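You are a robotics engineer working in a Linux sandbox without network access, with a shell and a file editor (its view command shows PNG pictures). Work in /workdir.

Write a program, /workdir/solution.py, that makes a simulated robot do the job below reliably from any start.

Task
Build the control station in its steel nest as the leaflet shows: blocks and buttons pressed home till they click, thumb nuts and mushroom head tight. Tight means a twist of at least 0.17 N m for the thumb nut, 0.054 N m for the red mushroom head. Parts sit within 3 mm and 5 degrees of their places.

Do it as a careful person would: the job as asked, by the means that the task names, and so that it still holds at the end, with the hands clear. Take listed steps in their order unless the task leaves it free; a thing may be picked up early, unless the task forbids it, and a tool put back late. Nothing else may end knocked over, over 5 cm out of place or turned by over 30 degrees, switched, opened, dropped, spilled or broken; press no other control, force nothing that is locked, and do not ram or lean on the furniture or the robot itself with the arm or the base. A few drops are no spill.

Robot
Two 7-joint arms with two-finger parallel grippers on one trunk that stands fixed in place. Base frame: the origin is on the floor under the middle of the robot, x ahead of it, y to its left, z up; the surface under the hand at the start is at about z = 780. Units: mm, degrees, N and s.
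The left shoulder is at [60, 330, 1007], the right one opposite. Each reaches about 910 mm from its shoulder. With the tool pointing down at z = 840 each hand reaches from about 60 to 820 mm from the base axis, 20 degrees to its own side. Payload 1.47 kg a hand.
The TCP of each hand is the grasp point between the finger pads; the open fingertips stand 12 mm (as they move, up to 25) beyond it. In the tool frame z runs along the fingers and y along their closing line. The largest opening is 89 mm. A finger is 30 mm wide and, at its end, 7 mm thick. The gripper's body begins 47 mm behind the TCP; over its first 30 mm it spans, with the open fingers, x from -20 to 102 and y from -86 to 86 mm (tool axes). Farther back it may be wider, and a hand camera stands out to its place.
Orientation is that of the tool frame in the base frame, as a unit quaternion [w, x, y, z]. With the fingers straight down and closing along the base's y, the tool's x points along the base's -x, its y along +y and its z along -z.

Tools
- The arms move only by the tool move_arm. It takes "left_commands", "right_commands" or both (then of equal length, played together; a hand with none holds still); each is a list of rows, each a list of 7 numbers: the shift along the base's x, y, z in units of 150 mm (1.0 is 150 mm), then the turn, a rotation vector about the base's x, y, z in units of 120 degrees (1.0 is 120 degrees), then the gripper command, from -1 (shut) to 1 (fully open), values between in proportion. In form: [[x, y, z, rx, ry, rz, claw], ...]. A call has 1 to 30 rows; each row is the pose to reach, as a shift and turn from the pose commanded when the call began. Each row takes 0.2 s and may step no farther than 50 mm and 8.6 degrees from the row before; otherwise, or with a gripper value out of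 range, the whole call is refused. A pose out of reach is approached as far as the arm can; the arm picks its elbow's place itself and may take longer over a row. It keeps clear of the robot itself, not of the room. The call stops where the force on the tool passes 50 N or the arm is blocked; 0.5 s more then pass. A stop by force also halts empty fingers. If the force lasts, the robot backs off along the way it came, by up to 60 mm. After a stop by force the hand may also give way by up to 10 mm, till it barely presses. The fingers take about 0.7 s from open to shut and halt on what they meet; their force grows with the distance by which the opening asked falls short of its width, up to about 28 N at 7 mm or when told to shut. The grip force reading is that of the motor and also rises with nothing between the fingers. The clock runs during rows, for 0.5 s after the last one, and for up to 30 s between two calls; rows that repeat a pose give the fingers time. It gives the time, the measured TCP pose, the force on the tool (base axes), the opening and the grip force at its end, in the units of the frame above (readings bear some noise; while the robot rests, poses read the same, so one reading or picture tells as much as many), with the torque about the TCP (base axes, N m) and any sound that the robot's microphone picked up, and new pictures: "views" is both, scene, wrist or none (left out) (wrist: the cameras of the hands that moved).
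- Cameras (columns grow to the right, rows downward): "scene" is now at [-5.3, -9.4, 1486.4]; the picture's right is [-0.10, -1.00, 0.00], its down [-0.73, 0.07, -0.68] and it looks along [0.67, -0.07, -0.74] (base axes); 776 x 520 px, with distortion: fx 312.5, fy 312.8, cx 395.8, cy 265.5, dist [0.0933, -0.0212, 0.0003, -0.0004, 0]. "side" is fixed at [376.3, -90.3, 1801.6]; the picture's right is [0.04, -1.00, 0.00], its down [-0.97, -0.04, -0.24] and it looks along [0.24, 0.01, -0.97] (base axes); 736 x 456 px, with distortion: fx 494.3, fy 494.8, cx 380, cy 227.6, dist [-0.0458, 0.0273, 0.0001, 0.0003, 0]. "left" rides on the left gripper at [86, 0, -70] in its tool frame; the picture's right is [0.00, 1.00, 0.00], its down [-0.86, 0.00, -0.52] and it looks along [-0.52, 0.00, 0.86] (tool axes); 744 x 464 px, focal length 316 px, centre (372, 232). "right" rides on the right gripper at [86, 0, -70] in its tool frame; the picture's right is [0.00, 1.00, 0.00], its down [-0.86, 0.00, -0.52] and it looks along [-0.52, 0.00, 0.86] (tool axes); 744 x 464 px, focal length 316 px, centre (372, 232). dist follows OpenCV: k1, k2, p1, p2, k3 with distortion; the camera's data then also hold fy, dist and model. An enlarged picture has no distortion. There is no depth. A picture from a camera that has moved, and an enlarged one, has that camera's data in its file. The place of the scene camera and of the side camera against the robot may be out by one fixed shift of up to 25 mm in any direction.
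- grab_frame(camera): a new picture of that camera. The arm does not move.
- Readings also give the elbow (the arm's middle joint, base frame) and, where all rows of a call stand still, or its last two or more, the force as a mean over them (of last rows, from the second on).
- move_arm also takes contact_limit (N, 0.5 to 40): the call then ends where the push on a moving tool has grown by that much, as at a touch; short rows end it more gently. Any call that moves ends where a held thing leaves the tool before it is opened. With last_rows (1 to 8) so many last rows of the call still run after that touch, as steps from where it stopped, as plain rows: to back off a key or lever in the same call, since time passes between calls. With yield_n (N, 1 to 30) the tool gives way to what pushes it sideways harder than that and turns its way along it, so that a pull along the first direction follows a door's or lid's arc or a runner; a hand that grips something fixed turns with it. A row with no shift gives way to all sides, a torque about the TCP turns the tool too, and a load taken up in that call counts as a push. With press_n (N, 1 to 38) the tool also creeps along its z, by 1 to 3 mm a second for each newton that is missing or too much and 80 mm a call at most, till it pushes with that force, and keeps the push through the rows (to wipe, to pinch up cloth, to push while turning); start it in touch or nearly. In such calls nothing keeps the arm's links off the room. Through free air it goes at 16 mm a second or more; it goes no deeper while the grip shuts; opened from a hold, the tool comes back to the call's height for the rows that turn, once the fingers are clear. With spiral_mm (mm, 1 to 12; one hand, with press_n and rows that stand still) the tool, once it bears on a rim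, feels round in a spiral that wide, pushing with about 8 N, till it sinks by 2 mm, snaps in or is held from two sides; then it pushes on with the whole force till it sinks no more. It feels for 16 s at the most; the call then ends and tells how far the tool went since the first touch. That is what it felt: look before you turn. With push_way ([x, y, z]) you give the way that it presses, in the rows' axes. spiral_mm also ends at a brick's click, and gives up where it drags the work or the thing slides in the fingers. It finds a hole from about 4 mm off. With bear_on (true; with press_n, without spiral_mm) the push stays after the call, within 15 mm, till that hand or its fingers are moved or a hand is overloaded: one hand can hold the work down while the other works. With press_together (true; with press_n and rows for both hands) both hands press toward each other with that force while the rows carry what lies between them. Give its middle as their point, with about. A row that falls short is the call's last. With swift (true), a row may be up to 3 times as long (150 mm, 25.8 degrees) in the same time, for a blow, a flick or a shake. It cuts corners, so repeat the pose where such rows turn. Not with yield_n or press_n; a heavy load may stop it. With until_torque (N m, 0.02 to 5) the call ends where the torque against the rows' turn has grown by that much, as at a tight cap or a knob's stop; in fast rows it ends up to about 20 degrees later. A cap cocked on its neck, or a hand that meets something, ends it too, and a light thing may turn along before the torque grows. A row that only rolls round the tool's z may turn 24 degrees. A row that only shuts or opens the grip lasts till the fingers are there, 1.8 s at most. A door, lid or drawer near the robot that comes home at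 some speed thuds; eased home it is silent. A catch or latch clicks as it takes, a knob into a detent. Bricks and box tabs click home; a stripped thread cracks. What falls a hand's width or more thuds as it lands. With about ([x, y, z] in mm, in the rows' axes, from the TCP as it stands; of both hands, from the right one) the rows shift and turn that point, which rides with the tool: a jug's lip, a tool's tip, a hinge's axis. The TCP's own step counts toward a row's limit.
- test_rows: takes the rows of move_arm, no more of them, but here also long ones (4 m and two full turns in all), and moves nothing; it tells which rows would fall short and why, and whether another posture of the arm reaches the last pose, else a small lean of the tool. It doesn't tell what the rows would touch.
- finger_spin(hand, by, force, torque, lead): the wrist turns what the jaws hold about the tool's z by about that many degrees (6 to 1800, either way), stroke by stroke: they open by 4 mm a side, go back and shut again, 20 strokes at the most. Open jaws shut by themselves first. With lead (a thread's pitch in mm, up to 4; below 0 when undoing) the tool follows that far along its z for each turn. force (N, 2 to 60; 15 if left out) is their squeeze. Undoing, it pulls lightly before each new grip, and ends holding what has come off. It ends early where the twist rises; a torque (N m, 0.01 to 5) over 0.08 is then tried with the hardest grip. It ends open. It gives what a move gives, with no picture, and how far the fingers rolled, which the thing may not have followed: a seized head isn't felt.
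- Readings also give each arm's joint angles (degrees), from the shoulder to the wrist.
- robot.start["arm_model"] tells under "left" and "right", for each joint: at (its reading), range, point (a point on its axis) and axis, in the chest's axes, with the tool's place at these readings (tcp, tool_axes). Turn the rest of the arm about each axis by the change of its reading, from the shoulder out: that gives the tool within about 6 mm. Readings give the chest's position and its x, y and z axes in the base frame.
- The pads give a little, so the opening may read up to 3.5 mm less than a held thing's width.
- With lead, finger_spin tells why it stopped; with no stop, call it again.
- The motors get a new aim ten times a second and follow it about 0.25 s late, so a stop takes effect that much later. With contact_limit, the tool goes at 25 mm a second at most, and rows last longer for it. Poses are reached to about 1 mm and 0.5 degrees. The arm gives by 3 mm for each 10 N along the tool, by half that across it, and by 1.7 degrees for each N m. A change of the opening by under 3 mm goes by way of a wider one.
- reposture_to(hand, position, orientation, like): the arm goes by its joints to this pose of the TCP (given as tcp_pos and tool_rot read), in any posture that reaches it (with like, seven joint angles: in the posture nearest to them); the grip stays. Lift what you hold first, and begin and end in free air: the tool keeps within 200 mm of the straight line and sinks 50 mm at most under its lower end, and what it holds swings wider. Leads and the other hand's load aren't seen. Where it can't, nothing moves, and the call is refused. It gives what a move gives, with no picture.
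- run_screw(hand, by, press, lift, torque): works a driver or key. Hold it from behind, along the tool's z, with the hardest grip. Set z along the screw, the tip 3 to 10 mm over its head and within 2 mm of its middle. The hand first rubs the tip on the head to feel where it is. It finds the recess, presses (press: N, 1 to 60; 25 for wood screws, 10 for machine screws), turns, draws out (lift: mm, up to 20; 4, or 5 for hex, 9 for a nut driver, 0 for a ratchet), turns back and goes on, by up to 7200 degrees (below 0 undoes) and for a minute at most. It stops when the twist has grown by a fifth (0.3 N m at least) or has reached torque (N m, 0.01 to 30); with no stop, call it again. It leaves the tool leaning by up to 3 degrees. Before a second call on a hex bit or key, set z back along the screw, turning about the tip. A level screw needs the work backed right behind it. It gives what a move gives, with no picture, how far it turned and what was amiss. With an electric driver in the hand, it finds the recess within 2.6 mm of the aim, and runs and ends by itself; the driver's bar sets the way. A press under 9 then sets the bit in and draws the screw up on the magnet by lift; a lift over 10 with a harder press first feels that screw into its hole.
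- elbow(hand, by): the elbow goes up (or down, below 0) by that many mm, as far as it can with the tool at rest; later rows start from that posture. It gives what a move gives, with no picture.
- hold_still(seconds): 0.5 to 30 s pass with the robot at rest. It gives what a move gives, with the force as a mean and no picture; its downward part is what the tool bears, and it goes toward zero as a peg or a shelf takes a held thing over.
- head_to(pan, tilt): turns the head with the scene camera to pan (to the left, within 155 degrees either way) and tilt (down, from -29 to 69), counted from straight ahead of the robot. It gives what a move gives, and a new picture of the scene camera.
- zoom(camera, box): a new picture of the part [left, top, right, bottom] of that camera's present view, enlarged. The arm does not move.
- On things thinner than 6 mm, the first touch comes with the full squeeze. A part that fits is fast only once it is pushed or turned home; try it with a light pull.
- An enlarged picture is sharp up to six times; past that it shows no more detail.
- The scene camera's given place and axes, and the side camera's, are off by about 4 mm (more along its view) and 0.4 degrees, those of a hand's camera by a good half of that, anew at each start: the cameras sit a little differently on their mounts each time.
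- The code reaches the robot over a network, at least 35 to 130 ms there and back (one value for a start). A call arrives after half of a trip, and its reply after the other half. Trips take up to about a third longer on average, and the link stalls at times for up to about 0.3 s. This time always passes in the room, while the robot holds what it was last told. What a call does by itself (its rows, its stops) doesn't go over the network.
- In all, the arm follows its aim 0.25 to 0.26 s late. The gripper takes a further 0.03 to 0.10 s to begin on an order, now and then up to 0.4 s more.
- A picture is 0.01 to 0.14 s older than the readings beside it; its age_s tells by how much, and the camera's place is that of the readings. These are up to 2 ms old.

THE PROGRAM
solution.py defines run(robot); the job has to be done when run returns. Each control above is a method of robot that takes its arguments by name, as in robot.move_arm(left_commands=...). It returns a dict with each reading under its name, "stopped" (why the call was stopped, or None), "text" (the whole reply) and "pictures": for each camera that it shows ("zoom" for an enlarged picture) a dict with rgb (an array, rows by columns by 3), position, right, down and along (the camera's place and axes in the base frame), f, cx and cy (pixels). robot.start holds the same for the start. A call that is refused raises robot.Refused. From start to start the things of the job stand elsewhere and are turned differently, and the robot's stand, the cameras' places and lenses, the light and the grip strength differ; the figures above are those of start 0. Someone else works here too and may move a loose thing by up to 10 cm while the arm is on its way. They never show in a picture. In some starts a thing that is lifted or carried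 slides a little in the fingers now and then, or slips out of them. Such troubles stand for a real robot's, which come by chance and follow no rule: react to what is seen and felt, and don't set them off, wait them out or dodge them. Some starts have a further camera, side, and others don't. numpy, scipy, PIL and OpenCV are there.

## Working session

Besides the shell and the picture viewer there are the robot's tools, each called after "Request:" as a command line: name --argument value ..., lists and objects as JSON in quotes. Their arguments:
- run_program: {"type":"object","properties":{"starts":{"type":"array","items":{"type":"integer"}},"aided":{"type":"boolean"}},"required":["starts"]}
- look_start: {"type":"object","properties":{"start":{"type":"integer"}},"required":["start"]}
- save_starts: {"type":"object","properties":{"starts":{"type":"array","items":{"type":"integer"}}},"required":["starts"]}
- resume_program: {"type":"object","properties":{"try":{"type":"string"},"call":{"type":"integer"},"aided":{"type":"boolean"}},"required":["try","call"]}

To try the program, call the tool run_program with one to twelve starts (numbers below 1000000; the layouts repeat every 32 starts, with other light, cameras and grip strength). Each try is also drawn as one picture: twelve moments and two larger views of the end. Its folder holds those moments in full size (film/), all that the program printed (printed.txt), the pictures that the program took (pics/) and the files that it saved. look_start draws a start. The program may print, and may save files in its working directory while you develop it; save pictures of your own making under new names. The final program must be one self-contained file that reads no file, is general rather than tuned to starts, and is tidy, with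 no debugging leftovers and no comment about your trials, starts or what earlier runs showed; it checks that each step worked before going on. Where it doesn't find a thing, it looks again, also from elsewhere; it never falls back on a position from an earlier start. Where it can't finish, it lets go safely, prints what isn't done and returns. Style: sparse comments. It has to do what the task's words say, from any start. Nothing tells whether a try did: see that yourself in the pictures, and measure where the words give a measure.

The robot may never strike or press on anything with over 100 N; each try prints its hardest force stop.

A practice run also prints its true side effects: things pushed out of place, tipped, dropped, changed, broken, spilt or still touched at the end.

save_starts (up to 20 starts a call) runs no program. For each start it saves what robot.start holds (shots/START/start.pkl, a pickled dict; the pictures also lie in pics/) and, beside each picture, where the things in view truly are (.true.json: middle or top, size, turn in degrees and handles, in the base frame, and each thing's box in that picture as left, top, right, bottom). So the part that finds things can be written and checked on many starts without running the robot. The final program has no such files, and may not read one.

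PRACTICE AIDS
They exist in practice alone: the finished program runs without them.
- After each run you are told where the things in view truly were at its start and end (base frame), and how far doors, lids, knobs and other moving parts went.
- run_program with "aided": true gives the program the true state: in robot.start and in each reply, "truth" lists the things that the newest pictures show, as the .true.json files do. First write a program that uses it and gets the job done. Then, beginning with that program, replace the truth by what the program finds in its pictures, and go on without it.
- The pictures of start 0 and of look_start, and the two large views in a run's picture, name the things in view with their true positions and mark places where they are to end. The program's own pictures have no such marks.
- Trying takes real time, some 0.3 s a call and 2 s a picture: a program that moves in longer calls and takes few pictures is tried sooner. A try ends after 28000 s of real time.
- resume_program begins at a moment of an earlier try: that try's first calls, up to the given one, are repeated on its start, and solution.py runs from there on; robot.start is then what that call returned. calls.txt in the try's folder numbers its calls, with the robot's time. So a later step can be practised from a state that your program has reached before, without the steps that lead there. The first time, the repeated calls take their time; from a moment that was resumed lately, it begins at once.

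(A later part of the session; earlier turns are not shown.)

Request:
run_program --starts '[0,1,2,3,4,5,7,8,9,10,11,12]' --aided true

```text
start 0: the program ran to its end; ended at 1135 s after 674 calls; force stops 0; side effects: none; picture: runs/016_start0/film.png
truly, at the start (base frame, mm): steel nest middle [690.0, -20.0, 789.0], turned -91.0 degrees; station box middle [578.0, 258.0, 817.0], turned -86.0 degrees; cable gland middle [734.0, 328.0, 794.0], turned -86.0 degrees; cable gland middle [543.0, -26.0, 790.0], turned 5.0 degrees; station cover middle [668.0, 264.0, 795.0], turned -86.0 degrees; green contact block middle [624.0, -319.0, 801.0], turned -85.0 degrees; blue lamp block middle [736.0, -412.0, 801.0], turned -179.0 degrees; red contact block middle [692.0, -241.0, 801.0], turned 78.0 degrees; thumb nut middle [680.0, -181.0, 792.0], turned 32.0 degrees; thumb nut middle [554.0, -70.0, 788.0], turned -83.0 degrees; green run button middle [563.0, -413.0, 797.0], turned 159.0 degrees; blue pilot lens middle [832.0, -234.0, 794.0], turned 57.0 degrees; stop actuator middle [749.0, -210.0, 803.0], turned -109.0 degrees; red mushroom head middle [731.0, -358.0, 795.0], turned 179.0 degrees; button tray middle [658.0, -305.0, 787.0], turned -90.0 degrees; orange wooden block middle [535.0, -520.0, 802.0], turned -14.0 degrees
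truly, at the end (base frame, mm): steel nest middle [690.0, -20.0, 789.0], turned -91.0 degrees; station box middle [691.0, -20.0, 823.0], turned -91.0 degrees; cable gland middle [693.0, 85.0, 810.0], turned 89.0 degrees; cable gland middle [689.0, -124.0, 810.0], turned -91.0 degrees; station cover middle [691.0, -21.0, 831.0], turned -91.0 degrees; green contact block middle [692.0, 22.0, 812.0], turned -92.0 degrees; blue lamp block middle [691.0, -20.0, 812.0], turned -91.0 degrees; red contact block middle [690.0, -62.0, 812.0], turned 89.0 degrees; thumb nut middle [689.0, -100.0, 850.0], turned -73.0 degrees; thumb nut middle [692.0, 60.0, 850.0], turned -77.0 degrees; green run button middle [692.0, 21.0, 845.0], turned -127.0 degrees; blue pilot lens middle [691.0, -21.0, 847.0], turned 116.0 degrees; stop actuator middle [690.0, -63.0, 852.0], turned 5.0 degrees; red mushroom head middle [690.0, -63.0, 880.0], turned -107.0 degrees; target sheet middle [874.0, 16.0, 780.0]; button tray middle [658.0, -305.0, 787.0], turned -90.0 degrees
install(transfer.arm, step, transfer)
    ~~~~~~~~~~~~^^^^^^^^^^^^^^^^^^^^^^^^^^^^^^
  File "solution.py", line 1639, in install
    self.push_home(arm, step, self.enter(arm, step, transfer), clicks)
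                              ~~~~~~~~~~^^^^^^^^^^^^^^^^^^^^^
  File "solution.py", line 1606, in enter
    if self.feel_in(arm, step, seat):
       ~~~~~~~~~~~~^^^^^^^^^^^^^^^^^
  File "solution.py", line 1788, in <lambda>
    setattr(cls,name,lambda *a,**k:g(f,*a,**k)); return g
                                   ~^^^^^^^^^^
  File "solution.py", line 1940, in _
    raise Done()
<run_path>.Done

start 1: the program ran to its end; ended at 1107 s after 683 calls; force stops 0; side effects: none; picture: runs/016_start1/film.png
truly, at the start (base frame, mm): steel nest middle [572.0, 29.0, 789.0], turned -88.0 degrees; station box middle [490.0, 315.0, 817.0], turned -90.0 degrees; cable gland middle [562.0, 439.0, 794.0], turned -11.0 degrees; cable gland middle [724.0, 200.0, 790.0], turned -2.0 degrees; station cover middle [580.0, 315.0, 795.0], turned -90.0 degrees; green contact block middle [468.0, -43.0, 797.0], turned 162.0 degrees; blue lamp block middle [536.0, -375.0, 801.0], turned -11.0 degrees; red contact block middle [747.0, -40.0, 797.0], turned 133.0 degrees; thumb nut middle [473.0, 11.0, 788.0], turned 26.0 degrees; thumb nut middle [730.0, -190.0, 788.0], turned 46.0 degrees; green run button middle [512.0, -202.0, 797.0], turned 0.0 degrees; blue pilot lens middle [695.0, -132.0, 794.0], turned 98.0 degrees; stop actuator middle [655.0, -277.0, 803.0], turned -9.0 degrees; red mushroom head middle [621.0, -373.0, 796.0], turned -123.0 degrees; housing tray middle [558.0, 315.0, 787.0], turned -90.0 degrees; button tray middle [558.0, -255.0, 787.0], turned -90.0 degrees
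truly, at the end (base frame, mm): steel nest middle [572.0, 29.0, 789.0], turned -88.0 degrees; station box middle [572.0, 29.0, 823.0], turned -88.0 degrees; cable gland middle [577.0, -75.0, 810.0], turned -88.0 degrees; cable gland middle [568.0, 133.0, 810.0], turned 92.0 degrees; station cover middle [572.0, 29.0, 831.0], turned -88.0 degrees; green contact block middle [570.0, 71.0, 812.0], turned 92.0 degrees; blue lamp block middle [572.0, 29.0, 812.0], turned -88.0 degrees; red contact block middle [574.0, -13.0, 812.0], turned 92.0 degrees; thumb nut middle [569.0, 109.0, 850.0], turned 23.0 degrees; thumb nut middle [575.0, -51.0, 850.0], turned 29.0 degrees; green run button middle [570.0, 71.0, 845.0], turned 48.0 degrees; blue pilot lens middle [572.0, 29.0, 847.0], turned 161.0 degrees; stop actuator middle [574.0, -13.0, 852.0], turned -142.0 degrees; red mushroom head middle [574.0, -13.0, 880.0], turned 164.0 degrees; target sheet middle [774.0, 66.0, 780.0]; button tray middle [558.0, -255.0, 787.0], turned -90.0 degrees
cover: the fingers missed it
install(transfer.arm, step, transfer)
    ~~~~~~~~~~~~^^^^^^^^^^^^^^^^^^^^^^^^^^^^^^
  File "solution.py", line 1639, in install
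    self.push_home(arm, step, self.enter(arm, step, transfer), clicks)
                              ~~~~~~~~~~^^^^^^^^^^^^^^^^^^^^^
  File "solution.py", line 1606, in enter
    if self.feel_in(arm, step, seat):
       ~~~~~~~~~~~~^^^^^^^^^^^^^^^^^
  File "solution.py", line 1788, in <lambda>
    setattr(cls,name,lambda *a,**k:g(f,*a,**k)); return g
                                   ~^^^^^^^^^^
  File "solution.py", line 1940, in _
    raise Done()
<run_path>.Done

start 2: the program ran to its end; ended at 977 s after 646 calls; force stops 0; side effects: none; picture: runs/016_start2/film.png
truly, at the start (base frame, mm): steel nest middle [483.0, 15.0, 789.0], turned -174.0 degrees; station box middle [535.0, 257.0, 817.0], turned -91.0 degrees; cable gland middle [685.0, 227.0, 794.0], turned -61.0 degrees; cable gland middle [716.0, 67.0, 790.0], turned -53.0 degrees; station cover middle [625.0, 255.0, 795.0], turned -91.0 degrees; green contact block middle [646.0, -83.0, 797.0], turned 147.0 degrees; blue lamp block middle [609.0, -260.0, 801.0], turned 30.0 degrees; red contact block middle [703.0, -10.0, 797.0], turned -4.0 degrees; thumb nut middle [731.0, -112.0, 788.0], turned -31.0 degrees; thumb nut middle [660.0, -181.0, 792.0], turned 35.0 degrees; green run button middle [532.0, -285.0, 797.0], turned 11.0 degrees; blue pilot lens middle [525.0, -233.0, 798.0], turned 153.0 degrees; stop actuator middle [784.0, -90.0, 799.0], turned -156.0 degrees; red mushroom head middle [662.0, -413.0, 795.0], turned 106.0 degrees; button tray middle [608.0, -305.0, 787.0], turned -90.0 degrees; orange wooden block middle [491.0, -504.0, 802.0], turned -7.0 degrees
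truly, at the end (base frame, mm): steel nest middle [483.0, 15.0, 789.0], turned -174.0 degrees; station box middle [484.0, 14.0, 823.0], turned -174.0 degrees; cable gland middle [380.0, 3.0, 810.0], turned -174.0 degrees; cable gland middle [588.0, 25.0, 810.0], turned 6.0 degrees; station cover middle [485.0, 14.0, 831.0], turned -174.0 degrees; green contact block middle [525.0, 19.0, 812.0], turned -174.0 degrees; blue lamp block middle [484.0, 14.0, 812.0], turned -174.0 degrees; red contact block middle [442.0, 10.0, 812.0], turned 6.0 degrees; thumb nut middle [404.0, 6.0, 850.0], turned -16.0 degrees; thumb nut middle [563.0, 23.0, 850.0], turned -44.0 degrees; green run button middle [526.0, 18.0, 845.0], turned 47.0 degrees; blue pilot lens middle [485.0, 14.0, 847.0], turned 173.0 degrees; stop actuator middle [443.0, 9.0, 852.0], turned -113.0 degrees; red mushroom head middle [443.0, 9.0, 879.0], turned 22.0 degrees; housing tray middle [603.0, 256.0, 787.0], turned -91.0 degrees; button tray middle [608.0, -305.0, 787.0], turned -90.0 degrees
install(transfer.arm, step, transfer)
    ~~~~~~~~~~~~^^^^^^^^^^^^^^^^^^^^^^^^^^^^^^
  File "solution.py", line 1639, in install
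    self.push_home(arm, step, self.enter(arm, step, transfer), clicks)
                              ~~~~~~~~~~^^^^^^^^^^^^^^^^^^^^^
  File "solution.py", line 1606, in enter
    if self.feel_in(arm, step, seat):
       ~~~~~~~~~~~~^^^^^^^^^^^^^^^^^
  File "solution.py", line 1788, in <lambda>
    setattr(cls,name,lambda *a,**k:g(f,*a,**k)); return g
                                   ~^^^^^^^^^^
  File "solution.py", line 1940, in _
    raise Done()
<run_path>.Done

start 3: the program ran to its end; ended at 1116 s after 548 calls; force stops 0; side effects: none; picture: runs/016_start3/film.png
truly, at the start (base frame, mm): steel nest middle [575.0, 133.0, 789.0], turned -94.0 degrees; station box middle [518.0, 435.0, 817.0], turned 104.0 degrees; cable gland middle [640.0, 301.0, 794.0], turned -163.0 degrees; cable gland middle [413.0, 425.0, 790.0], turned -149.0 degrees; station cover middle [719.0, 202.0, 791.0], turned 92.0 degrees; green contact block middle [516.0, -45.0, 801.0], turned -164.0 degrees; blue lamp block middle [464.0, -263.0, 801.0], turned 64.0 degrees; red contact block middle [478.0, 47.0, 797.0], turned 141.0 degrees; thumb nut middle [447.0, 191.0, 788.0], turned 16.0 degrees; thumb nut middle [732.0, -105.0, 788.0], turned 164.0 degrees; green run button middle [661.0, -107.0, 797.0], turned -18.0 degrees; blue pilot lens middle [715.0, -6.0, 794.0], turned 30.0 degrees; stop actuator middle [608.0, -176.0, 803.0], turned 167.0 degrees; red mushroom head middle [494.0, -168.0, 795.0], turned -166.0 degrees; button tray middle [558.0, -155.0, 787.0], turned -90.0 degrees; housing tray middle [558.0, 415.0, 787.0], turned -90.0 degrees
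truly, at the end (base frame, mm): steel nest middle [575.0, 133.0, 789.0], turned -94.0 degrees; station box middle [575.0, 133.0, 823.0], turned -94.0 degrees; cable gland middle [582.0, 237.0, 810.0], turned 86.0 degrees; cable gland middle [567.0, 29.0, 810.0], turned -94.0 degrees; station cover middle [575.0, 133.0, 831.0], turned -94.0 degrees; green contact block middle [578.0, 175.0, 812.0], turned -94.0 degrees; blue lamp block middle [575.0, 133.0, 812.0], turned 86.0 degrees; red contact block middle [572.0, 91.0, 812.0], turned 86.0 degrees; thumb nut middle [581.0, 213.0, 850.0], turned -6.0 degrees; thumb nut middle [569.0, 53.0, 850.0], turned 165.0 degrees; green run button middle [578.0, 175.0, 845.0], turned 24.0 degrees; blue pilot lens middle [575.0, 133.0, 847.0], turned 56.0 degrees; stop actuator middle [572.0, 91.0, 852.0], turned 111.0 degrees; red mushroom head middle [572.0, 91.0, 880.0], turned 122.0 degrees; target sheet middle [774.0, 165.0, 780.0]; button tray middle [558.0, -155.0, 787.0], turned -90.0 degrees
gland: it is not where it was
install(transfer.arm, step, transfer)
    ~~~~~~~~~~~~^^^^^^^^^^^^^^^^^^^^^^^^^^^^^^
  File "solution.py", line 1639, in install
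    self.push_home(arm, step, self.enter(arm, step, transfer), clicks)
                              ~~~~~~~~~~^^^^^^^^^^^^^^^^^^^^^
  File "solution.py", line 1606, in enter
    if self.feel_in(arm, step, seat):
       ~~~~~~~~~~~~^^^^^^^^^^^^^^^^^
  File "solution.py", line 1788, in <lambda>
    setattr(cls,name,lambda *a,**k:g(f,*a,**k)); return g
                                   ~^^^^^^^^^^
  File "solution.py", line 1940, in _
    raise Done()
<run_path>.Done

start 4: the program ran to its end; ended at 990 s after 521 calls; force stops 0; side effects: none; picture: runs/016_start4/film.png
truly, at the start (base frame, mm): steel nest middle [443.0, 27.0, 789.0], turned -81.0 degrees; station box middle [489.0, 307.0, 817.0], turned -88.0 degrees; cable gland middle [643.0, 439.0, 794.0], turned -1.0 degrees; cable gland middle [543.0, 14.0, 790.0], turned -156.0 degrees; station cover middle [579.0, 311.0, 795.0], turned -88.0 degrees; green contact block middle [735.0, -170.0, 797.0], turned -146.0 degrees; blue lamp block middle [642.0, -332.0, 801.0], turned -44.0 degrees; red contact block middle [729.0, -75.0, 797.0], turned -179.0 degrees; thumb nut middle [665.0, -61.0, 788.0], turned 12.0 degrees; thumb nut middle [658.0, -3.0, 788.0], turned -58.0 degrees; green run button middle [661.0, -196.0, 797.0], turned -144.0 degrees; blue pilot lens middle [716.0, -10.0, 795.0], turned -101.0 degrees; stop actuator middle [540.0, -178.0, 803.0], turned -94.0 degrees; red mushroom head middle [605.0, -200.0, 795.0], turned 99.0 degrees; button tray middle [558.0, -255.0, 787.0], turned -90.0 degrees; orange wooden block middle [474.0, -482.0, 802.0], turned -13.0 degrees
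truly, at the end (base frame, mm): steel nest middle [443.0, 27.0, 789.0], turned -81.0 degrees; station box middle [442.0, 28.0, 823.0], turned -81.0 degrees; cable gland middle [426.0, 131.0, 810.0], turned 99.0 degrees; cable gland middle [458.0, -75.0, 810.0], turned -81.0 degrees; station cover middle [442.0, 28.0, 831.0], turned -81.0 degrees; green contact block middle [436.0, 69.0, 812.0], turned -81.0 degrees; blue lamp block middle [442.0, 28.0, 812.0], turned -81.0 degrees; red contact block middle [448.0, -14.0, 812.0], turned 98.0 degrees; thumb nut middle [430.0, 107.0, 850.0], turned 15.0 degrees; thumb nut middle [454.0, -51.0, 850.0], turned -73.0 degrees; green run button middle [436.0, 69.0, 845.0], turned -90.0 degrees; blue pilot lens middle [442.0, 28.0, 847.0], turned -62.0 degrees; stop actuator middle [449.0, -13.0, 851.0], turned -93.0 degrees; red mushroom head middle [449.0, -13.0, 876.0], turned 54.0 degrees; button tray middle [558.0, -255.0, 787.0], turned -90.0 degrees; target sheet middle [774.0, 65.0, 780.0]
install(transfer.arm, step, transfer)
    ~~~~~~~~~~~~^^^^^^^^^^^^^^^^^^^^^^^^^^^^^^
  File "solution.py", line 1639, in install
    self.push_home(arm, step, self.enter(arm, step, transfer), clicks)
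                              ~~~~~~~~~~^^^^^^^^^^^^^^^^^^^^^
  File "solution.py", line 1606, in enter
    if self.feel_in(arm, step, seat):
       ~~~~~~~~~~~~^^^^^^^^^^^^^^^^^
  File "solution.py", line 1788, in <lambda>
    setattr(cls,name,lambda *a,**k:g(f,*a,**k)); return g
                                   ~^^^^^^^^^^
  File "solution.py", line 1940, in _
    raise Done()
<run_path>.Done

start 5: the program ran to its end; ended at 1120 s after 678 calls; force stops 0; side effects: none; picture: runs/016_start5/film.png
truly, at the start (base frame, mm): steel nest middle [650.0, -30.0, 789.0], turned -89.0 degrees; station box middle [524.0, 261.0, 817.0], turned -85.0 degrees; cable gland middle [685.0, 159.0, 794.0], turned -135.0 degrees; cable gland middle [786.0, 257.0, 790.0], turned -57.0 degrees; station cover middle [614.0, 268.0, 795.0], turned -85.0 degrees; green contact block middle [539.0, 7.0, 797.0], turned 141.0 degrees; blue lamp block middle [566.0, -416.0, 801.0], turned -115.0 degrees; red contact block middle [648.0, -220.0, 801.0], turned -11.0 degrees; thumb nut middle [514.0, -80.0, 788.0], turned 160.0 degrees; thumb nut middle [474.0, -316.0, 788.0], turned 88.0 degrees; green run button middle [516.0, -423.0, 797.0], turned 18.0 degrees; blue pilot lens middle [782.0, -93.0, 794.0], turned -177.0 degrees; stop actuator middle [771.0, -240.0, 799.0], turned 44.0 degrees; red mushroom head middle [707.0, -279.0, 796.0], turned 137.0 degrees; orange wooden block middle [492.0, -546.0, 802.0], turned -6.0 degrees; button tray middle [608.0, -305.0, 787.0], turned -90.0 degrees
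truly, at the end (base frame, mm): steel nest middle [650.0, -30.0, 789.0], turned -89.0 degrees; station box middle [650.0, -30.0, 823.0], turned -89.0 degrees; cable gland middle [653.0, -134.0, 810.0], turned -89.0 degrees; cable gland middle [648.0, 75.0, 810.0], turned 91.0 degrees; station cover middle [651.0, -31.0, 831.0], turned -89.0 degrees; green contact block middle [649.0, 12.0, 812.0], turned 91.0 degrees; blue lamp block middle [650.0, -30.0, 812.0], turned -89.0 degrees; red contact block middle [651.0, -72.0, 812.0], turned -89.0 degrees; thumb nut middle [648.0, 50.0, 850.0], turned 155.0 degrees; thumb nut middle [652.0, -110.0, 850.0], turned 83.0 degrees; green run button middle [650.0, 11.0, 845.0], turned 94.0 degrees; blue pilot lens middle [651.0, -31.0, 847.0], turned -101.0 degrees; stop actuator middle [652.0, -73.0, 851.0], turned 106.0 degrees; red mushroom head middle [349.0, -159.0, 791.0], turned 127.0 degrees; target sheet middle [824.0, 16.0, 780.0]; control station leaflet middle [933.0, -75.0, 913.0], turned -90.0 degrees
box: it slipped out of the fingers
blue lamp block: the fingers missed it
gland: it does not go in
install(transfer.arm, step, transfer)
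    ~~~~~~~~~~~~^^^^^^^^^^^^^^^^^^^^^^^^^^^^^^
  File "solution.py", line 1639, in install
    self.push_home(arm, step, self.enter(arm, step, transfer), clicks)
                              ~~~~~~~~~~^^^^^^^^^^^^^^^^^^^^^
  File "solution.py", line 1606, in enter
    if self.feel_in(arm, step, seat):
       ~~~~~~~~~~~~^^^^^^^^^^^^^^^^^
  File "solution.py", line 1788, in <lambda>
    setattr(cls,name,lambda *a,**k:g(f,*a,**k)); return g
                                   ~^^^^^^^^^^
  File "solution.py", line 1940, in _
    raise Done()
<run_path>.Done

start 7: the program ran to its end; ended at 1282 s after 638 calls; force stops 0; side effects: none; picture: runs/016_start7/film.png
truly, at the start (base frame, mm): steel nest middle [500.0, 174.0, 789.0], turned -137.0 degrees; station box middle [541.0, 458.0, 817.0], turned -91.0 degrees; cable gland middle [710.0, 562.0, 794.0], turned 112.0 degrees; cable gland middle [811.0, 379.0, 790.0], turned 51.0 degrees; station cover middle [631.0, 456.0, 795.0], turned -91.0 degrees; green contact block middle [674.0, 72.0, 797.0], turned -89.0 degrees; blue lamp block middle [516.0, -144.0, 801.0], turned 17.0 degrees; red contact block middle [470.0, 8.0, 797.0], turned -180.0 degrees; thumb nut middle [761.0, 193.0, 788.0], turned 83.0 degrees; thumb nut middle [567.0, -68.0, 792.0], turned -10.0 degrees; green run button middle [583.0, 6.0, 797.0], turned -95.0 degrees; blue pilot lens middle [772.0, 31.0, 794.0], turned -8.0 degrees; stop actuator middle [633.0, -35.0, 803.0], turned 106.0 degrees; red mushroom head middle [683.0, -173.0, 795.0], turned -160.0 degrees; orange wooden block middle [491.0, -318.0, 802.0], turned -20.0 degrees; button tray middle [608.0, -105.0, 787.0], turned -90.0 degrees
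truly, at the end (base frame, mm): steel nest middle [500.0, 174.0, 789.0], turned -137.0 degrees; station box middle [500.0, 174.0, 823.0], turned -137.0 degrees; cable gland middle [423.0, 103.0, 810.0], turned -137.0 degrees; cable gland middle [577.0, 244.0, 810.0], turned 43.0 degrees; station cover middle [500.0, 174.0, 831.0], turned -137.0 degrees; green contact block middle [530.0, 202.0, 812.0], turned -137.0 degrees; blue lamp block middle [500.0, 174.0, 812.0], turned 43.0 degrees; red contact block middle [469.0, 146.0, 812.0], turned -137.0 degrees; thumb nut middle [441.0, 120.0, 850.0], turned 45.0 degrees; thumb nut middle [558.0, 228.0, 850.0], turned -2.0 degrees; green run button middle [531.0, 202.0, 845.0], turned -8.0 degrees; blue pilot lens middle [500.0, 174.0, 847.0], turned 35.0 degrees; stop actuator middle [469.0, 145.0, 852.0], turned -10.0 degrees; red mushroom head middle [469.0, 145.0, 879.0], turned 120.0 degrees; button tray middle [608.0, -105.0, 787.0], turned -90.0 degrees; housing tray middle [608.0, 455.0, 787.0], turned -92.0 degrees
truly, parts that move: rear probe pin slides from 0 (shut) to 2 (open) mm: -0 at the start, -0 to -0 on the way, -0 at the end
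gland: something is in the way of the fingers
gland: something is in the way of the fingers
cover: the fingers missed it
install(transfer.arm, step, transfer)
    ~~~~~~~~~~~~^^^^^^^^^^^^^^^^^^^^^^^^^^^^^^
  File "solution.py", line 1639, in install
    self.push_home(arm, step, self.enter(arm, step, transfer), clicks)
                              ~~~~~~~~~~^^^^^^^^^^^^^^^^^^^^^
  File "solution.py", line 1606, in enter
    if self.feel_in(arm, step, seat):
       ~~~~~~~~~~~~^^^^^^^^^^^^^^^^^
  File "solution.py", line 1788, in <lambda>
    setattr(cls,name,lambda *a,**k:g(f,*a,**k)); return g
                                   ~^^^^^^^^^^
  File "solution.py", line 1940, in _
    raise Done()
<run_path>.Done

start 8: the program did not end by itself; ended at 119 s after 87 calls; force stops 0; side effects: none; picture: runs/016_start8/film.png
truly, at the start (base frame, mm): steel nest middle [555.0, 143.0, 789.0], turned -16.0 degrees; station box middle [490.0, 465.0, 817.0], turned -90.0 degrees; cable gland middle [650.0, 525.0, 794.0], turned -90.0 degrees; cable gland middle [764.0, 428.0, 790.0], turned -2.0 degrees; station cover middle [580.0, 465.0, 795.0], turned -90.0 degrees; green contact block middle [426.0, 26.0, 797.0], turned 95.0 degrees; blue lamp block middle [606.0, -43.0, 801.0], turned -11.0 degrees; red contact block middle [742.0, 33.0, 797.0], turned 165.0 degrees; thumb nut middle [516.0, 277.0, 788.0], turned 108.0 degrees; thumb nut middle [741.0, -19.0, 788.0], turned -62.0 degrees; green run button middle [539.0, -222.0, 797.0], turned 104.0 degrees; blue pilot lens middle [558.0, -105.0, 798.0], turned 0.0 degrees; stop actuator middle [658.0, -84.0, 803.0], turned -37.0 degrees; red mushroom head middle [489.0, -30.0, 795.0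], turned 11.0 degrees; button tray middle [558.0, -105.0, 787.0], turned -90.0 degrees; orange wooden block middle [452.0, -329.0, 802.0], turned -7.0 degrees
truly, at the end (base frame, mm): steel nest middle [555.0, 143.0, 789.0], turned -16.0 degrees; station box middle [490.0, 465.0, 817.0], turned -90.0 degrees; cable gland middle [650.0, 525.0, 794.0], turned -90.0 degrees; cable gland middle [764.0, 428.0, 790.0], turned -2.0 degrees; station cover middle [580.0, 465.0, 795.0], turned -90.0 degrees; green contact block middle [426.0, 26.0, 797.0], turned 95.0 degrees; blue lamp block middle [606.0, -43.0, 801.0], turned -11.0 degrees; red contact block middle [742.0, 33.0, 797.0], turned 165.0 degrees; thumb nut middle [516.0, 277.0, 788.0], turned 108.0 degrees; thumb nut middle [741.0, -19.0, 788.0], turned -62.0 degrees; green run button middle [539.0, -222.0, 797.0], turned 104.0 degrees; blue pilot lens middle [558.0, -105.0, 798.0], turned 0.0 degrees; stop actuator middle [658.0, -84.0, 803.0], turned -37.0 degrees; red mushroom head middle [489.0, -30.0, 795.0], turned 11.0 degrees; button tray middle [558.0, -105.0, 787.0], turned -90.0 degrees; white wooden block middle [516.0, -326.0, 802.0], turned 5.0 degrees
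truly, parts that move: green test key slides from 0 (shut) to 2 (open) mm: -0 at the start, -0 to -0 on the way, -0 at the end; rear probe pin slides from 0 (shut) to 2 (open) mm: -0 at the start, -0 to -0 on the way, -0 at the end

start 9: the program ran to its end; ended at 1146 s after 601 calls; force stops 0; side effects: none; picture: runs/016_start9/film.png
truly, at the start (base frame, mm): steel nest middle [471.0, 204.0, 789.0], turned 176.0 degrees; station box middle [540.0, 415.0, 817.0], turned -90.0 degrees; cable gland middle [700.0, 475.0, 794.0], turned -90.0 degrees; cable gland middle [704.0, 229.0, 790.0], turned 146.0 degrees; station cover middle [630.0, 415.0, 795.0], turned -90.0 degrees; green contact block middle [773.0, -95.0, 797.0], turned 160.0 degrees; blue lamp block middle [508.0, -237.0, 801.0], turned -113.0 degrees; red contact block middle [539.0, -96.0, 801.0], turned -69.0 degrees; thumb nut middle [675.0, 123.0, 788.0], turned 13.0 degrees; thumb nut middle [602.0, 34.0, 788.0], turned 18.0 degrees; green run button middle [584.0, -199.0, 797.0], turned 47.0 degrees; blue pilot lens middle [763.0, 65.0, 794.0], turned 145.0 degrees; stop actuator middle [698.0, 47.0, 799.0], turned 38.0 degrees; red mushroom head middle [677.0, -213.0, 795.0], turned 23.0 degrees; housing tray middle [608.0, 415.0, 787.0], turned -90.0 degrees; button tray middle [608.0, -155.0, 787.0], turned -90.0 degrees
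truly, at the end (base frame, mm): steel nest middle [471.0, 204.0, 789.0], turned 176.0 degrees; station box middle [471.0, 204.0, 823.0], turned 176.0 degrees; cable gland middle [575.0, 197.0, 810.0], turned -4.0 degrees; cable gland middle [366.0, 211.0, 810.0], turned 176.0 degrees; station cover middle [471.0, 203.0, 831.0], turned 176.0 degrees; green contact block middle [512.0, 201.0, 812.0], turned 176.0 degrees; blue lamp block middle [471.0, 204.0, 812.0], turned -4.0 degrees; red contact block middle [429.0, 207.0, 812.0], turned -5.0 degrees; thumb nut middle [391.0, 209.0, 850.0], turned -13.0 degrees; thumb nut middle [550.0, 198.0, 850.0], turned 7.0 degrees; green run button middle [513.0, 200.0, 845.0], turned -140.0 degrees; blue pilot lens middle [471.0, 203.0, 847.0], turned 140.0 degrees; stop actuator middle [429.0, 206.0, 852.0], turned -60.0 degrees; red mushroom head middle [429.0, 206.0, 879.0], turned 105.0 degrees; housing tray middle [608.0, 415.0, 787.0], turned -90.0 degrees; target sheet middle [824.0, 166.0, 780.0]
blue lamp block: it is not where it was
run button: it cannot be put in with this hold
install(transfer.arm, step, transfer)
    ~~~~~~~~~~~~^^^^^^^^^^^^^^^^^^^^^^^^^^^^^^
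  File "solution.py", line 1639, in install
    self.push_home(arm, step, self.enter(arm, step, transfer), clicks)
                              ~~~~~~~~~~^^^^^^^^^^^^^^^^^^^^^
  File "solution.py", line 1606, in enter
    if self.feel_in(arm, step, seat):
       ~~~~~~~~~~~~^^^^^^^^^^^^^^^^^
  File "solution.py", line 1788, in <lambda>
    setattr(cls,name,lambda *a,**k:g(f,*a,**k)); return g
                                   ~^^^^^^^^^^
  File "solution.py", line 1940, in _
    raise Done()
<run_path>.Done

start 10: the program ran to its end; ended at 1040 s after 344 calls; force stops 0; side effects: none; picture: runs/016_start10/film.png
truly, at the start (base frame, mm): steel nest middle [583.0, 184.0, 789.0], turned -177.0 degrees; station box middle [544.0, 407.0, 817.0], turned -83.0 degrees; cable gland middle [692.0, 431.0, 794.0], turned -98.0 degrees; cable gland middle [790.0, 264.0, 790.0], turned -106.0 degrees; station cover middle [634.0, 417.0, 795.0], turned -83.0 degrees; green contact block middle [702.0, -129.0, 801.0], turned -138.0 degrees; blue lamp block middle [581.0, -107.0, 801.0], turned -84.0 degrees; red contact block middle [780.0, -83.0, 797.0], turned 36.0 degrees; thumb nut middle [468.0, 94.0, 788.0], turned 151.0 degrees; thumb nut middle [652.0, -139.0, 792.0], turned -16.0 degrees; green run button middle [611.0, -276.0, 797.0], turned 118.0 degrees; blue pilot lens middle [606.0, -152.0, 798.0], turned 0.0 degrees; stop actuator middle [702.0, 63.0, 799.0], turned 122.0 degrees; red mushroom head middle [678.0, -236.0, 795.0], turned 0.0 degrees; yellow wooden block middle [523.0, -464.0, 802.0], turned 15.0 degrees; green test key middle [705.0, -695.0, 816.0], slid to -0.0 (shut 0.0, open 2.0)
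truly, at the end (base frame, mm): steel nest middle [583.0, 184.0, 789.0], turned -177.0 degrees; station box middle [582.0, 185.0, 823.0], turned -177.0 degrees; cable gland middle [478.0, 179.0, 810.0], turned -177.0 degrees; cable gland middle [790.0, 264.0, 790.0], turned -106.0 degrees; station cover middle [634.0, 417.0, 795.0], turned -83.0 degrees; green contact block middle [624.0, 187.0, 812.0], turned -177.0 degrees; blue lamp block middle [582.0, 185.0, 812.0], turned -177.0 degrees; red contact block middle [540.0, 182.0, 812.0], turned 3.0 degrees; thumb nut middle [468.0, 94.0, 788.0], turned 151.0 degrees; thumb nut middle [652.0, -139.0, 792.0], turned -16.0 degrees; green run button middle [611.0, -276.0, 797.0], turned 118.0 degrees; blue pilot lens middle [606.0, -152.0, 798.0], turned 0.0 degrees; stop actuator middle [702.0, 63.0, 799.0], turned 122.0 degrees; red mushroom head middle [678.0, -236.0, 795.0], turned 0.0 degrees; orange wooden block middle [512.0, -394.0, 802.0], turned 4.0 degrees; yellow wooden block middle [523.0, -464.0, 802.0], turned 15.0 degrees
truly, parts that move: green test key slides from 0 (shut) to 2 (open) mm: -0 at the start, -0 to -0 on the way, -0 at the end
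gland: no hand can get hold of it
gland: no hand can get hold of it
gland: no hand can get hold of it
gland: no hand can get hold of it
gland: no hand can get hold of it
gland: no hand can get hold of it
gland: no hand can get hold of it
gland: no hand can get hold of it
gland: no hand can get hold of it
gland: no hand can get hold of it
gland: no hand can get hold of it
gland: no hand can get hold of it
gland: no hand can get hold of it
gland: no hand can get hold of it
Not done: gland, cover, thumb nut, thumb nut, run button, pilot lens, stop actuator, mushroom head

start 11: the program did not end by itself; ended at 120 s after 87 calls; force stops 0; side effects: none; picture: runs/016_start11/film.png
truly, at the start (base frame, mm): steel nest middle [434.0, 127.0, 789.0], turned 66.0 degrees; station box middle [490.0, 415.0, 817.0], turned -90.0 degrees; cable gland middle [653.0, 407.0, 794.0], turned 2.0 degrees; cable gland middle [743.0, 40.0, 790.0], turned 38.0 degrees; station cover middle [580.0, 415.0, 795.0], turned -90.0 degrees; green contact block middle [509.0, -109.0, 801.0], turned 161.0 degrees; blue lamp block middle [640.0, -90.0, 801.0], turned -68.0 degrees; red contact block middle [659.0, 96.0, 797.0], turned -144.0 degrees; thumb nut middle [601.0, 221.0, 788.0], turned 60.0 degrees; thumb nut middle [648.0, 152.0, 788.0], turned 124.0 degrees; green run button middle [558.0, -240.0, 797.0], turned 0.0 degrees; blue pilot lens middle [662.0, 36.0, 794.0], turned 76.0 degrees; stop actuator middle [585.0, 59.0, 799.0], turned 76.0 degrees; red mushroom head middle [465.0, -185.0, 795.0], turned 117.0 degrees; button tray middle [558.0, -155.0, 787.0], turned -90.0 degrees; orange wooden block middle [478.0, -375.0, 802.0], turned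 -8.0 degrees
truly, at the end (base frame, mm): steel nest middle [434.0, 127.0, 789.0], turned 66.0 degrees; station box middle [490.0, 415.0, 817.0], turned -90.0 degrees; cable gland middle [653.0, 407.0, 794.0], turned 2.0 degrees; cable gland middle [743.0, 40.0, 790.0], turned 38.0 degrees; station cover middle [580.0, 415.0, 795.0], turned -90.0 degrees; green contact block middle [509.0, -109.0, 801.0], turned 161.0 degrees; blue lamp block middle [640.0, -90.0, 801.0], turned -68.0 degrees; red contact block middle [659.0, 96.0, 797.0], turned -144.0 degrees; thumb nut middle [601.0, 221.0, 788.0], turned 60.0 degrees; thumb nut middle [648.0, 152.0, 788.0], turned 124.0 degrees; green run button middle [558.0, -240.0, 797.0], turned 0.0 degrees; blue pilot lens middle [662.0, 36.0, 794.0], turned 76.0 degrees; stop actuator middle [585.0, 59.0, 799.0], turned 76.0 degrees; red mushroom head middle [465.0, -185.0, 795.0], turned 117.0 degrees; button tray middle [558.0, -155.0, 787.0], turned -90.0 degrees; housing tray middle [558.0, 415.0, 787.0], turned -90.0 degrees

start 12: the program ran to its end; ended at 744 s after 352 calls; force stops 0; side effects: none; picture: runs/016_start12/film.png
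truly, at the start (base frame, mm): steel nest middle [458.0, 70.0, 789.0], turned -2.0 degrees; station box middle [488.0, 401.0, 817.0], turned -86.0 degrees; cable gland middle [643.0, 403.0, 794.0], turned -46.0 degrees; cable gland middle [674.0, 159.0, 790.0], turned 153.0 degrees; station cover middle [411.0, 367.0, 791.0], turned -86.0 degrees; green contact block middle [678.0, 88.0, 797.0], turned 158.0 degrees; blue lamp block middle [583.0, -117.0, 801.0], turned -89.0 degrees; red contact block middle [493.0, -106.0, 801.0], turned -116.0 degrees; thumb nut middle [428.0, 213.0, 788.0], turned 52.0 degrees; thumb nut middle [735.0, -76.0, 788.0], turned 81.0 degrees; green run button middle [632.0, -232.0, 797.0], turned -162.0 degrees; blue pilot lens middle [428.0, -78.0, 796.0], turned 22.0 degrees; stop actuator middle [609.0, 21.0, 799.0], turned -77.0 degrees; red mushroom head middle [497.0, -196.0, 795.0], turned -164.0 degrees; button tray middle [558.0, -155.0, 787.0], turned -90.0 degrees; orange wooden block middle [469.0, -358.0, 802.0], turned -16.0 degrees
truly, at the end (base frame, mm): steel nest middle [458.0, 70.0, 789.0], turned -2.0 degrees; station box middle [458.0, 70.0, 823.0], turned -3.0 degrees; cable gland middle [353.0, 75.0, 810.0], turned 177.0 degrees; cable gland middle [562.0, 65.0, 810.0], turned -3.0 degrees; station cover middle [411.0, 367.0, 791.0], turned -86.0 degrees; green contact block middle [416.0, 72.0, 812.0], turned -3.0 degrees; blue lamp block middle [458.0, 70.0, 812.0], turned -3.0 degrees; red contact block middle [500.0, 68.0, 812.0], turned 177.0 degrees; thumb nut middle [428.0, 213.0, 788.0], turned 52.0 degrees; thumb nut middle [735.0, -76.0, 788.0], turned 81.0 degrees; green run button middle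 [632.0, -232.0, 797.0], turned -162.0 degrees; blue pilot lens middle [428.0, -78.0, 796.0], turned 22.0 degrees; stop actuator middle [609.0, 21.0, 799.0], turned -77.0 degrees; red mushroom head middle [497.0, -196.0, 795.0], turned -163.0 degrees; yellow wooden block middle [455.0, -427.0, 802.0], turned -5.0 degrees; orange wooden block middle [469.0, -358.0, 802.0], turned -16.0 degrees
cover: no hand can get hold of it
cover: no hand can get hold of it
cover: no hand can get hold of it
cover: no hand can get hold of it
cover: no hand can get hold of it
cover: no hand can get hold of it
cover: no hand can get hold of it
cover: no hand can get hold of it
cover: no hand can get hold of it
cover: no hand can get hold of it
cover: no hand can get hold of it
cover: no hand can get hold of it
cover: no hand can get hold of it
cover: no hand can get hold of it
Not done: cover, thumb nut, thumb nut, run button, pilot lens, stop actuator, mushroom head
```

```bash
cd /workdir; ls runs/016_start8 runs/016_start11; cat runs/016_start8/printed.txt | tail; tail -3 runs/016_start8/log.txt runs/016_start11/log.txt; dmesg 2>/dev/null | tail -5; cat /sys/fs/cgroup/memory.events 2>/dev/null; grep -h height runs/016_start*/log.txt; grep -h END runs/016_start*/log.txt
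```

```text
runs/016_start11:
calls.txt
film
film.png
log.txt
pics
printed.txt
solution.py

runs/016_start8:
calls.txt
film
film.png
log.txt
pics
printed.txt
solution.py
[ 119 c87] height 779.53 missing [] clutter 4384 leads 2 real 794
[ 124 c87] height 779.55 missing [] clutter 8421 leads 3 real 725
[ 120 c87] height 779.48 missing [] clutter 7934 leads 2 real 729
[ 121 c87] height 779.97 missing [] clutter 10032 leads 3 real 773
[ 115 c87] height 780.03 missing [] clutter 6157 leads 2 real 770
[ 120 c87] height 779.42 missing [] clutter 10160 leads 4 real 711
[ 115 c87] height 779.79 missing [] clutter 9129 leads 1 real 717
[ 116 c87] height 780.06 missing [] clutter 6409 leads 3 real 713
[ 119 c87] height 779.75 missing ['housing tray'] clutter 8013 leads 2 real 742
[ 121 c87] height 779.45 missing [] clutter 7555 leads 2 real 687
[1135 c674] END real 2543
[1106 c683] END real 2331
[1040 c344] END real 2261
[ 744 c352] END real 1633
[ 977 c646] END real 2235
[1116 c548] END real 2375
[ 990 c521] END real 2157
[1120 c678] END real 2227
[1282 c638] END real 2660
[1146 c601] END real 2340tail: option used in invalid context -- 3
```

```bash
cd /workdir; for s in 0 3 7 1 4 2 5 9; do awk '/VARIANT/{f=1} /STROKE/{f=0} f' runs/016_start$s/log.txt | grep -v "went\|MOVE OFF\|moved\|roll\|press" | cut -c13-170; done
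```

```text
VARIANT 0 C
      T actuator [690. -63.] [832.0, 870.0] y-64.0 t0 | oom head [691. -63.] [874.0, 897.0] y-152.0 t1 |
  X down 10.5 [-0.6 -0.1 10.4] F [ 0.8 -0.3 -0.5] T [-0.01 -0.03 -0.01] w 39.7 gf 27.5 j 2.4
  X down 10.0 [-0.   0.2  9.6] F [ 0.3  0.2 -0.7] T [-0.01 -0.04 -0.01] w 39.7 gf 28.1 j 2.5
  X down 9.5 [-0.   0.2  9.8] F [-0.1  0.6 -0.2] T [-0.02 -0.02 -0.05] w 39.7 gf 27.6 j 2.5
  X down 9.0 [-0.3  0.2  8.5] F [-1.   0.3  0.6] T [-0.02  0.   -0.02] w 39.7 gf 27.6 j 2.4
  X down 8.5 [-0.2  0.2  8.6] F [-0.4  0.1 -0.5] T [0.03 0.02 0.03] w 39.7 gf 28.0 j 2.4
   > move_arm ['heard: pop']
  X down 8.0 [-0.2 -0.9  7.5] F [ 0.7 -0.3 -1.1] T [-0.01  0.02  0.  ] w 40.1 gf 27.6 j 2.5
  X down 7.5 [-0.1 -0.   7.5] F [ 0.2 -0.6  0. ] T [-0.02 -0.02 -0.01] w 40.1 gf 27.5 j 2.4
  X down 7.0 [-0.2 -0.   7.5] F [-0.1 -0.2 -1.2] T [ 0.03  0.   -0.02] w 40.1 gf 28.4 j 2.4
  X down 6.5 [-0.1  0.1  7.4] F [-0.6 -1.2  1.8] T [-0.05 -0.01  0.03] w 40.1 gf 28.2 j 2.4
  X down 6.0 [-0.2 -0.   7.4] F [-0.9 -0.2  1.9] T [-0.03 -0.05  0.01] w 40.1 gf 28.1 j 2.4
      T actuator [690. -62.] [832.0, 870.0] y-65.0 t1 | oom head [690. -63.] [867.0, 890.0] y-152.0 t1 |
  X reclick 0 [1.2 0.4 7.2] F [-1.3 -1.8 12.6] T [ 0.01 -0.05  0.01] w 40.1 gf 27.9 j 2.6
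      T actuator [690. -62.] [832.0, 870.0] y-65.0 t0 | oom head [690. -62.] [868.0, 890.0] y-152.0 t0 |
VARIANT 3 C
      T actuator [573.  92.] [832.0, 870.0] y-152.0 t0 | oom head [573.  91.] [874.0, 897.0] y-140.0 t0 |
  X down 10.5 [-0.4  0.5 10.4] F [ 0.4  0.2 -0.1] T [-0.02  0.03 -0.02] w 39.8 gf 28.1 j 11.7
  X down 10.0 [-0.3  0.6  9.4] F [-0.6 -0.8 -0.9] T [0.   0.01 0.  ] w 39.8 gf 27.5 j 11.7
  X down 9.5 [-0.3  0.6  9.5] F [-0.4 -0.9  0.3] T [-0.03 -0.01  0.04] w 39.8 gf 27.8 j 11.7
   > move_arm ['heard: pop']
  X down 9.0 [-0.2 -1.   8.8] F [0.4 0.4 0.2] T [0.   0.   0.01] w 39.8 gf 28.1 j 12.2
  X down 8.5 [-0.2 -0.8  8.8] F [-0.7 -0.5  0. ] T [0.01 0.01 0.01] w 39.8 gf 28.0 j 12.2
  X down 8.0 [ 0.4 -0.7  8.5] F [-1.  -0.5  2.3] T [ 0.01  0.09 -0.01] w 39.8 gf 27.5 j 12.1
  X down 7.5 [ 0.4 -0.2  8.3] F [-1.4  0.7  3.3] T [ 0.    0.08 -0.02] w 39.8 gf 28.2 j 11.7
      T actuator [573.  91.] [833.0, 871.0] y-152.0 t0 | oom head [573.  91.] [869.0, 891.0] y-140.0 t0 |
  X reclick 0 [ 2. -1.  7.] F [-3.2  0.6 13.5] T [ 0.05  0.09 -0.02] w 39.8 gf 28.2 j 11.8
      T actuator [573.  91.] [833.0, 871.0] y-150.0 t0 | oom head [573.  91.] [869.0, 891.0] y-138.0 t0 |
VARIANT 7 C
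      T actuator [470. 145.] [832.0, 870.0] y119.0 t0 | oom head [472. 144.] [875.0, 897.0] y-131.0 t0 |
  X down 10.5 [ 1.  -1.3 10. ] F [-0.6  0.5  0.1] T [ 0.    0.01 -0.01] w 39.8 gf 27.9 j -15.1
  X down 10.0 [ 0.4 -0.7  9.2] F [0.  0.4 0.2] T [ 0.02  0.04 -0.01] w 39.8 gf 27.7 j -15.1
  X down 9.5 [ 0.8 -0.9  9.2] F [-0.9  0.9  0.1] T [-0.01  0.07  0.  ] w 39.8 gf 27.5 j -15.2
   > move_arm ['heard: pop']
  X down 9.0 [ 0.7 -1.   8. ] F [-0.6  0.   0. ] T [ 0.01 -0.03  0.02] w 39.8 gf 27.2 j -15.3
  X down 8.5 [ 0.7 -0.9  8. ] F [-0.6  0.7 -0.5] T [0.03 0.02 0.  ] w 39.8 gf 27.9 j -15.3
  X down 8.0 [ 0.1 -1.1  7.8] F [ 0.5  0.7 -0.3] T [0.01 0.   0.01] w 39.8 gf 27.6 j -15.4
  X down 7.5 [-0.1  0.1  7.9] F [ 0.6 -0.9  2.1] T [-0.05 -0.01  0.02] w 39.8 gf 27.4 j -15.5
  X down 7.0 [0.  0.2 7.8] F [-0.5 -0.5  5.1] T [-0.09  0.04  0.  ] w 39.8 gf 27.9 j -15.8
      T actuator [470. 145.] [832.0, 870.0] y119.0 t0 | oom head [470. 145.] [867.0, 890.0] y-132.0 t0 |
  X reclick 0 [0.6 0.9 7.5] F [-1.4 -3.1 14.3] T [-0.06  0.04  0.01] w 39.8 gf 27.6 j -15.8
      T actuator [470. 145.] [832.0, 870.0] y119.0 t0 | oom head [470. 145.] [868.0, 890.0] y-132.0 t0 |
VARIANT 1 B
      T actuator [574. -13.] [832.0, 870.0] y53.0 t0 | oom head [573. -14.] [872.0, 895.0] y0.0 t2 |
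   > move_arm ['heard: pop']
  X low [-0.4 -0.4  9. ] F [-0.7  0.1 -0.4] T [ 0.01 -0.02  0.01] w 39.4 gf 28.1 j -4.3
  X open [-0.4 -0.3 10.1] F [ 0.2  0.5 -0.3] T [ 0.02 -0.02  0.02] w 44.2 gf 0.1 j -4.3
      T actuator [573. -14.] [833.0, 871.0] y54.0 t0 | oom head [573. -14.] [869.0, 891.0] y1.0 t0 |
  X reclick 0 [0.7 0.7 8.7] F [-3.1 -0.8 13.6] T [-0.04  0.06 -0.03] w 39.3 gf 27.6 j -4.4
      T actuator [573. -13.] [832.0, 870.0] y54.0 t0 | oom head [573. -13.] [868.0, 890.0] y0.0 t0 |
VARIANT 4 B
      T actuator [449. -14.] [832.0, 870.0] y-40.0 t0 | oom head [448. -14.] [873.0, 897.0] y122.0 t1 |
  X low [-0.6 -0.4  8.8] F [-0.2  0.3 -0.4] T [0.05 0.01 0.01] w 39.6 gf 27.9 j -3.4
  X open [-0.6 -0.5  8.9] F [-0.9  0.   0.5] T [0.02 0.02 0.03] w 43.8 gf 0.1 j -3.4
      T actuator [448. -14.] [832.0, 870.0] y-40.0 t0 | oom head [448. -14.] [868.0, 890.0] y122.0 t0 |
      T actuator [448. -14.] [832.0, 870.0] y-40.0 t0 | oom head [448. -14.] [868.0, 890.0] y122.0 t0 |
VARIANT 2 A
      T actuator [443.  10.] [832.0, 870.0] y-165.0 t0 | oom head [443.   9.] [874.0, 897.0] y-143.0 t1 |
  X low [ 0.1 -0.1  8.4] F [-0.6 -0.2  0.2] T [0.05 0.02 0.02] w 39.5 gf 28.3 j -8.3
  X light [-0.   0.2  8.7] F [0.6 0.2 0.1] T [-0.01  0.02  0.  ] w 40.1 gf 25.6 j -8.3
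      T actuator [443.   9.] [832.0, 870.0] y-165.0 t0 | oom head [443.   9.] [868.0, 890.0] y-143.0 t0 |
      T actuator [443.   9.] [832.0, 870.0] y-165.0 t0 | oom head [443.   9.] [868.0, 890.0] y-143.0 t0 |
      T actuator [443.   9.] [832.0, 870.0] y-165.0 t0 | oom head [443.   9.] [868.0, 890.0] y-143.0 t0 |
VARIANT 5 A
      T actuator [652. -73.] [832.0, 870.0] y106.0 t0 | oom head [650. -73.] [867.0, 903.0] y153.0 t16 |
  X low [ 1.   0.3 10.1] F [-0.8 -0.8  0.4] T [ 0.03  0.02 -0.01] w 39.6 gf 23.5 j -11.7
   > move_arm ['heard: thud']
  X light [ 1.   0.2 10.1] F [0.2 0.1 0.4] T [ 0.01 -0.02 -0.02] w 38.6 gf 0.1 j -11.7
      T actuator [652. -73.] [832.0, 870.0] y106.0 t0 | oom head [ 349. -159.] [780.0, 803.0] y127.0 t2 |
      T actuator [652. -73.] [832.0, 870.0] y106.0 t0 | oom head [ 349. -159.] [780.0, 802.0] y127.0 t0 |
      T actuator [652. -73.] [832.0, 870.0] y106.0 t0 | oom head [ 349. -159.] [780.0, 802.0] y127.0 t0 |
VARIANT 9 A
      T actuator [430. 207.] [832.0, 870.0] y49.0 t0 | oom head [430. 208.] [874.0, 897.0] y64.0 t1 |
  X low [0.5 0.7 9. ] F [ 0.1 -0.8  1. ] T [ 0.01  0.01 -0.01] w 39.7 gf 24.2 j -9.2
  X light [1.  1.3 8.6] F [ 0.1 -0.5  0.9] T [-0.03 -0.01  0.03] w 39.7 gf 2.3 j -8.9
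      T actuator [430. 207.] [832.0, 870.0] y49.0 t0 | oom head [430. 207.] [868.0, 890.0] y64.0 t0 |
      T actuator [430. 207.] [832.0, 870.0] y49.0 t0 | oom head [430. 207.] [868.0, 890.0] y64.0 t0 |
      T actuator [430. 207.] [832.0, 870.0] y49.0 t0 | oom head [430. 207.] [868.0, 890.0] y64.0 t0 |
```

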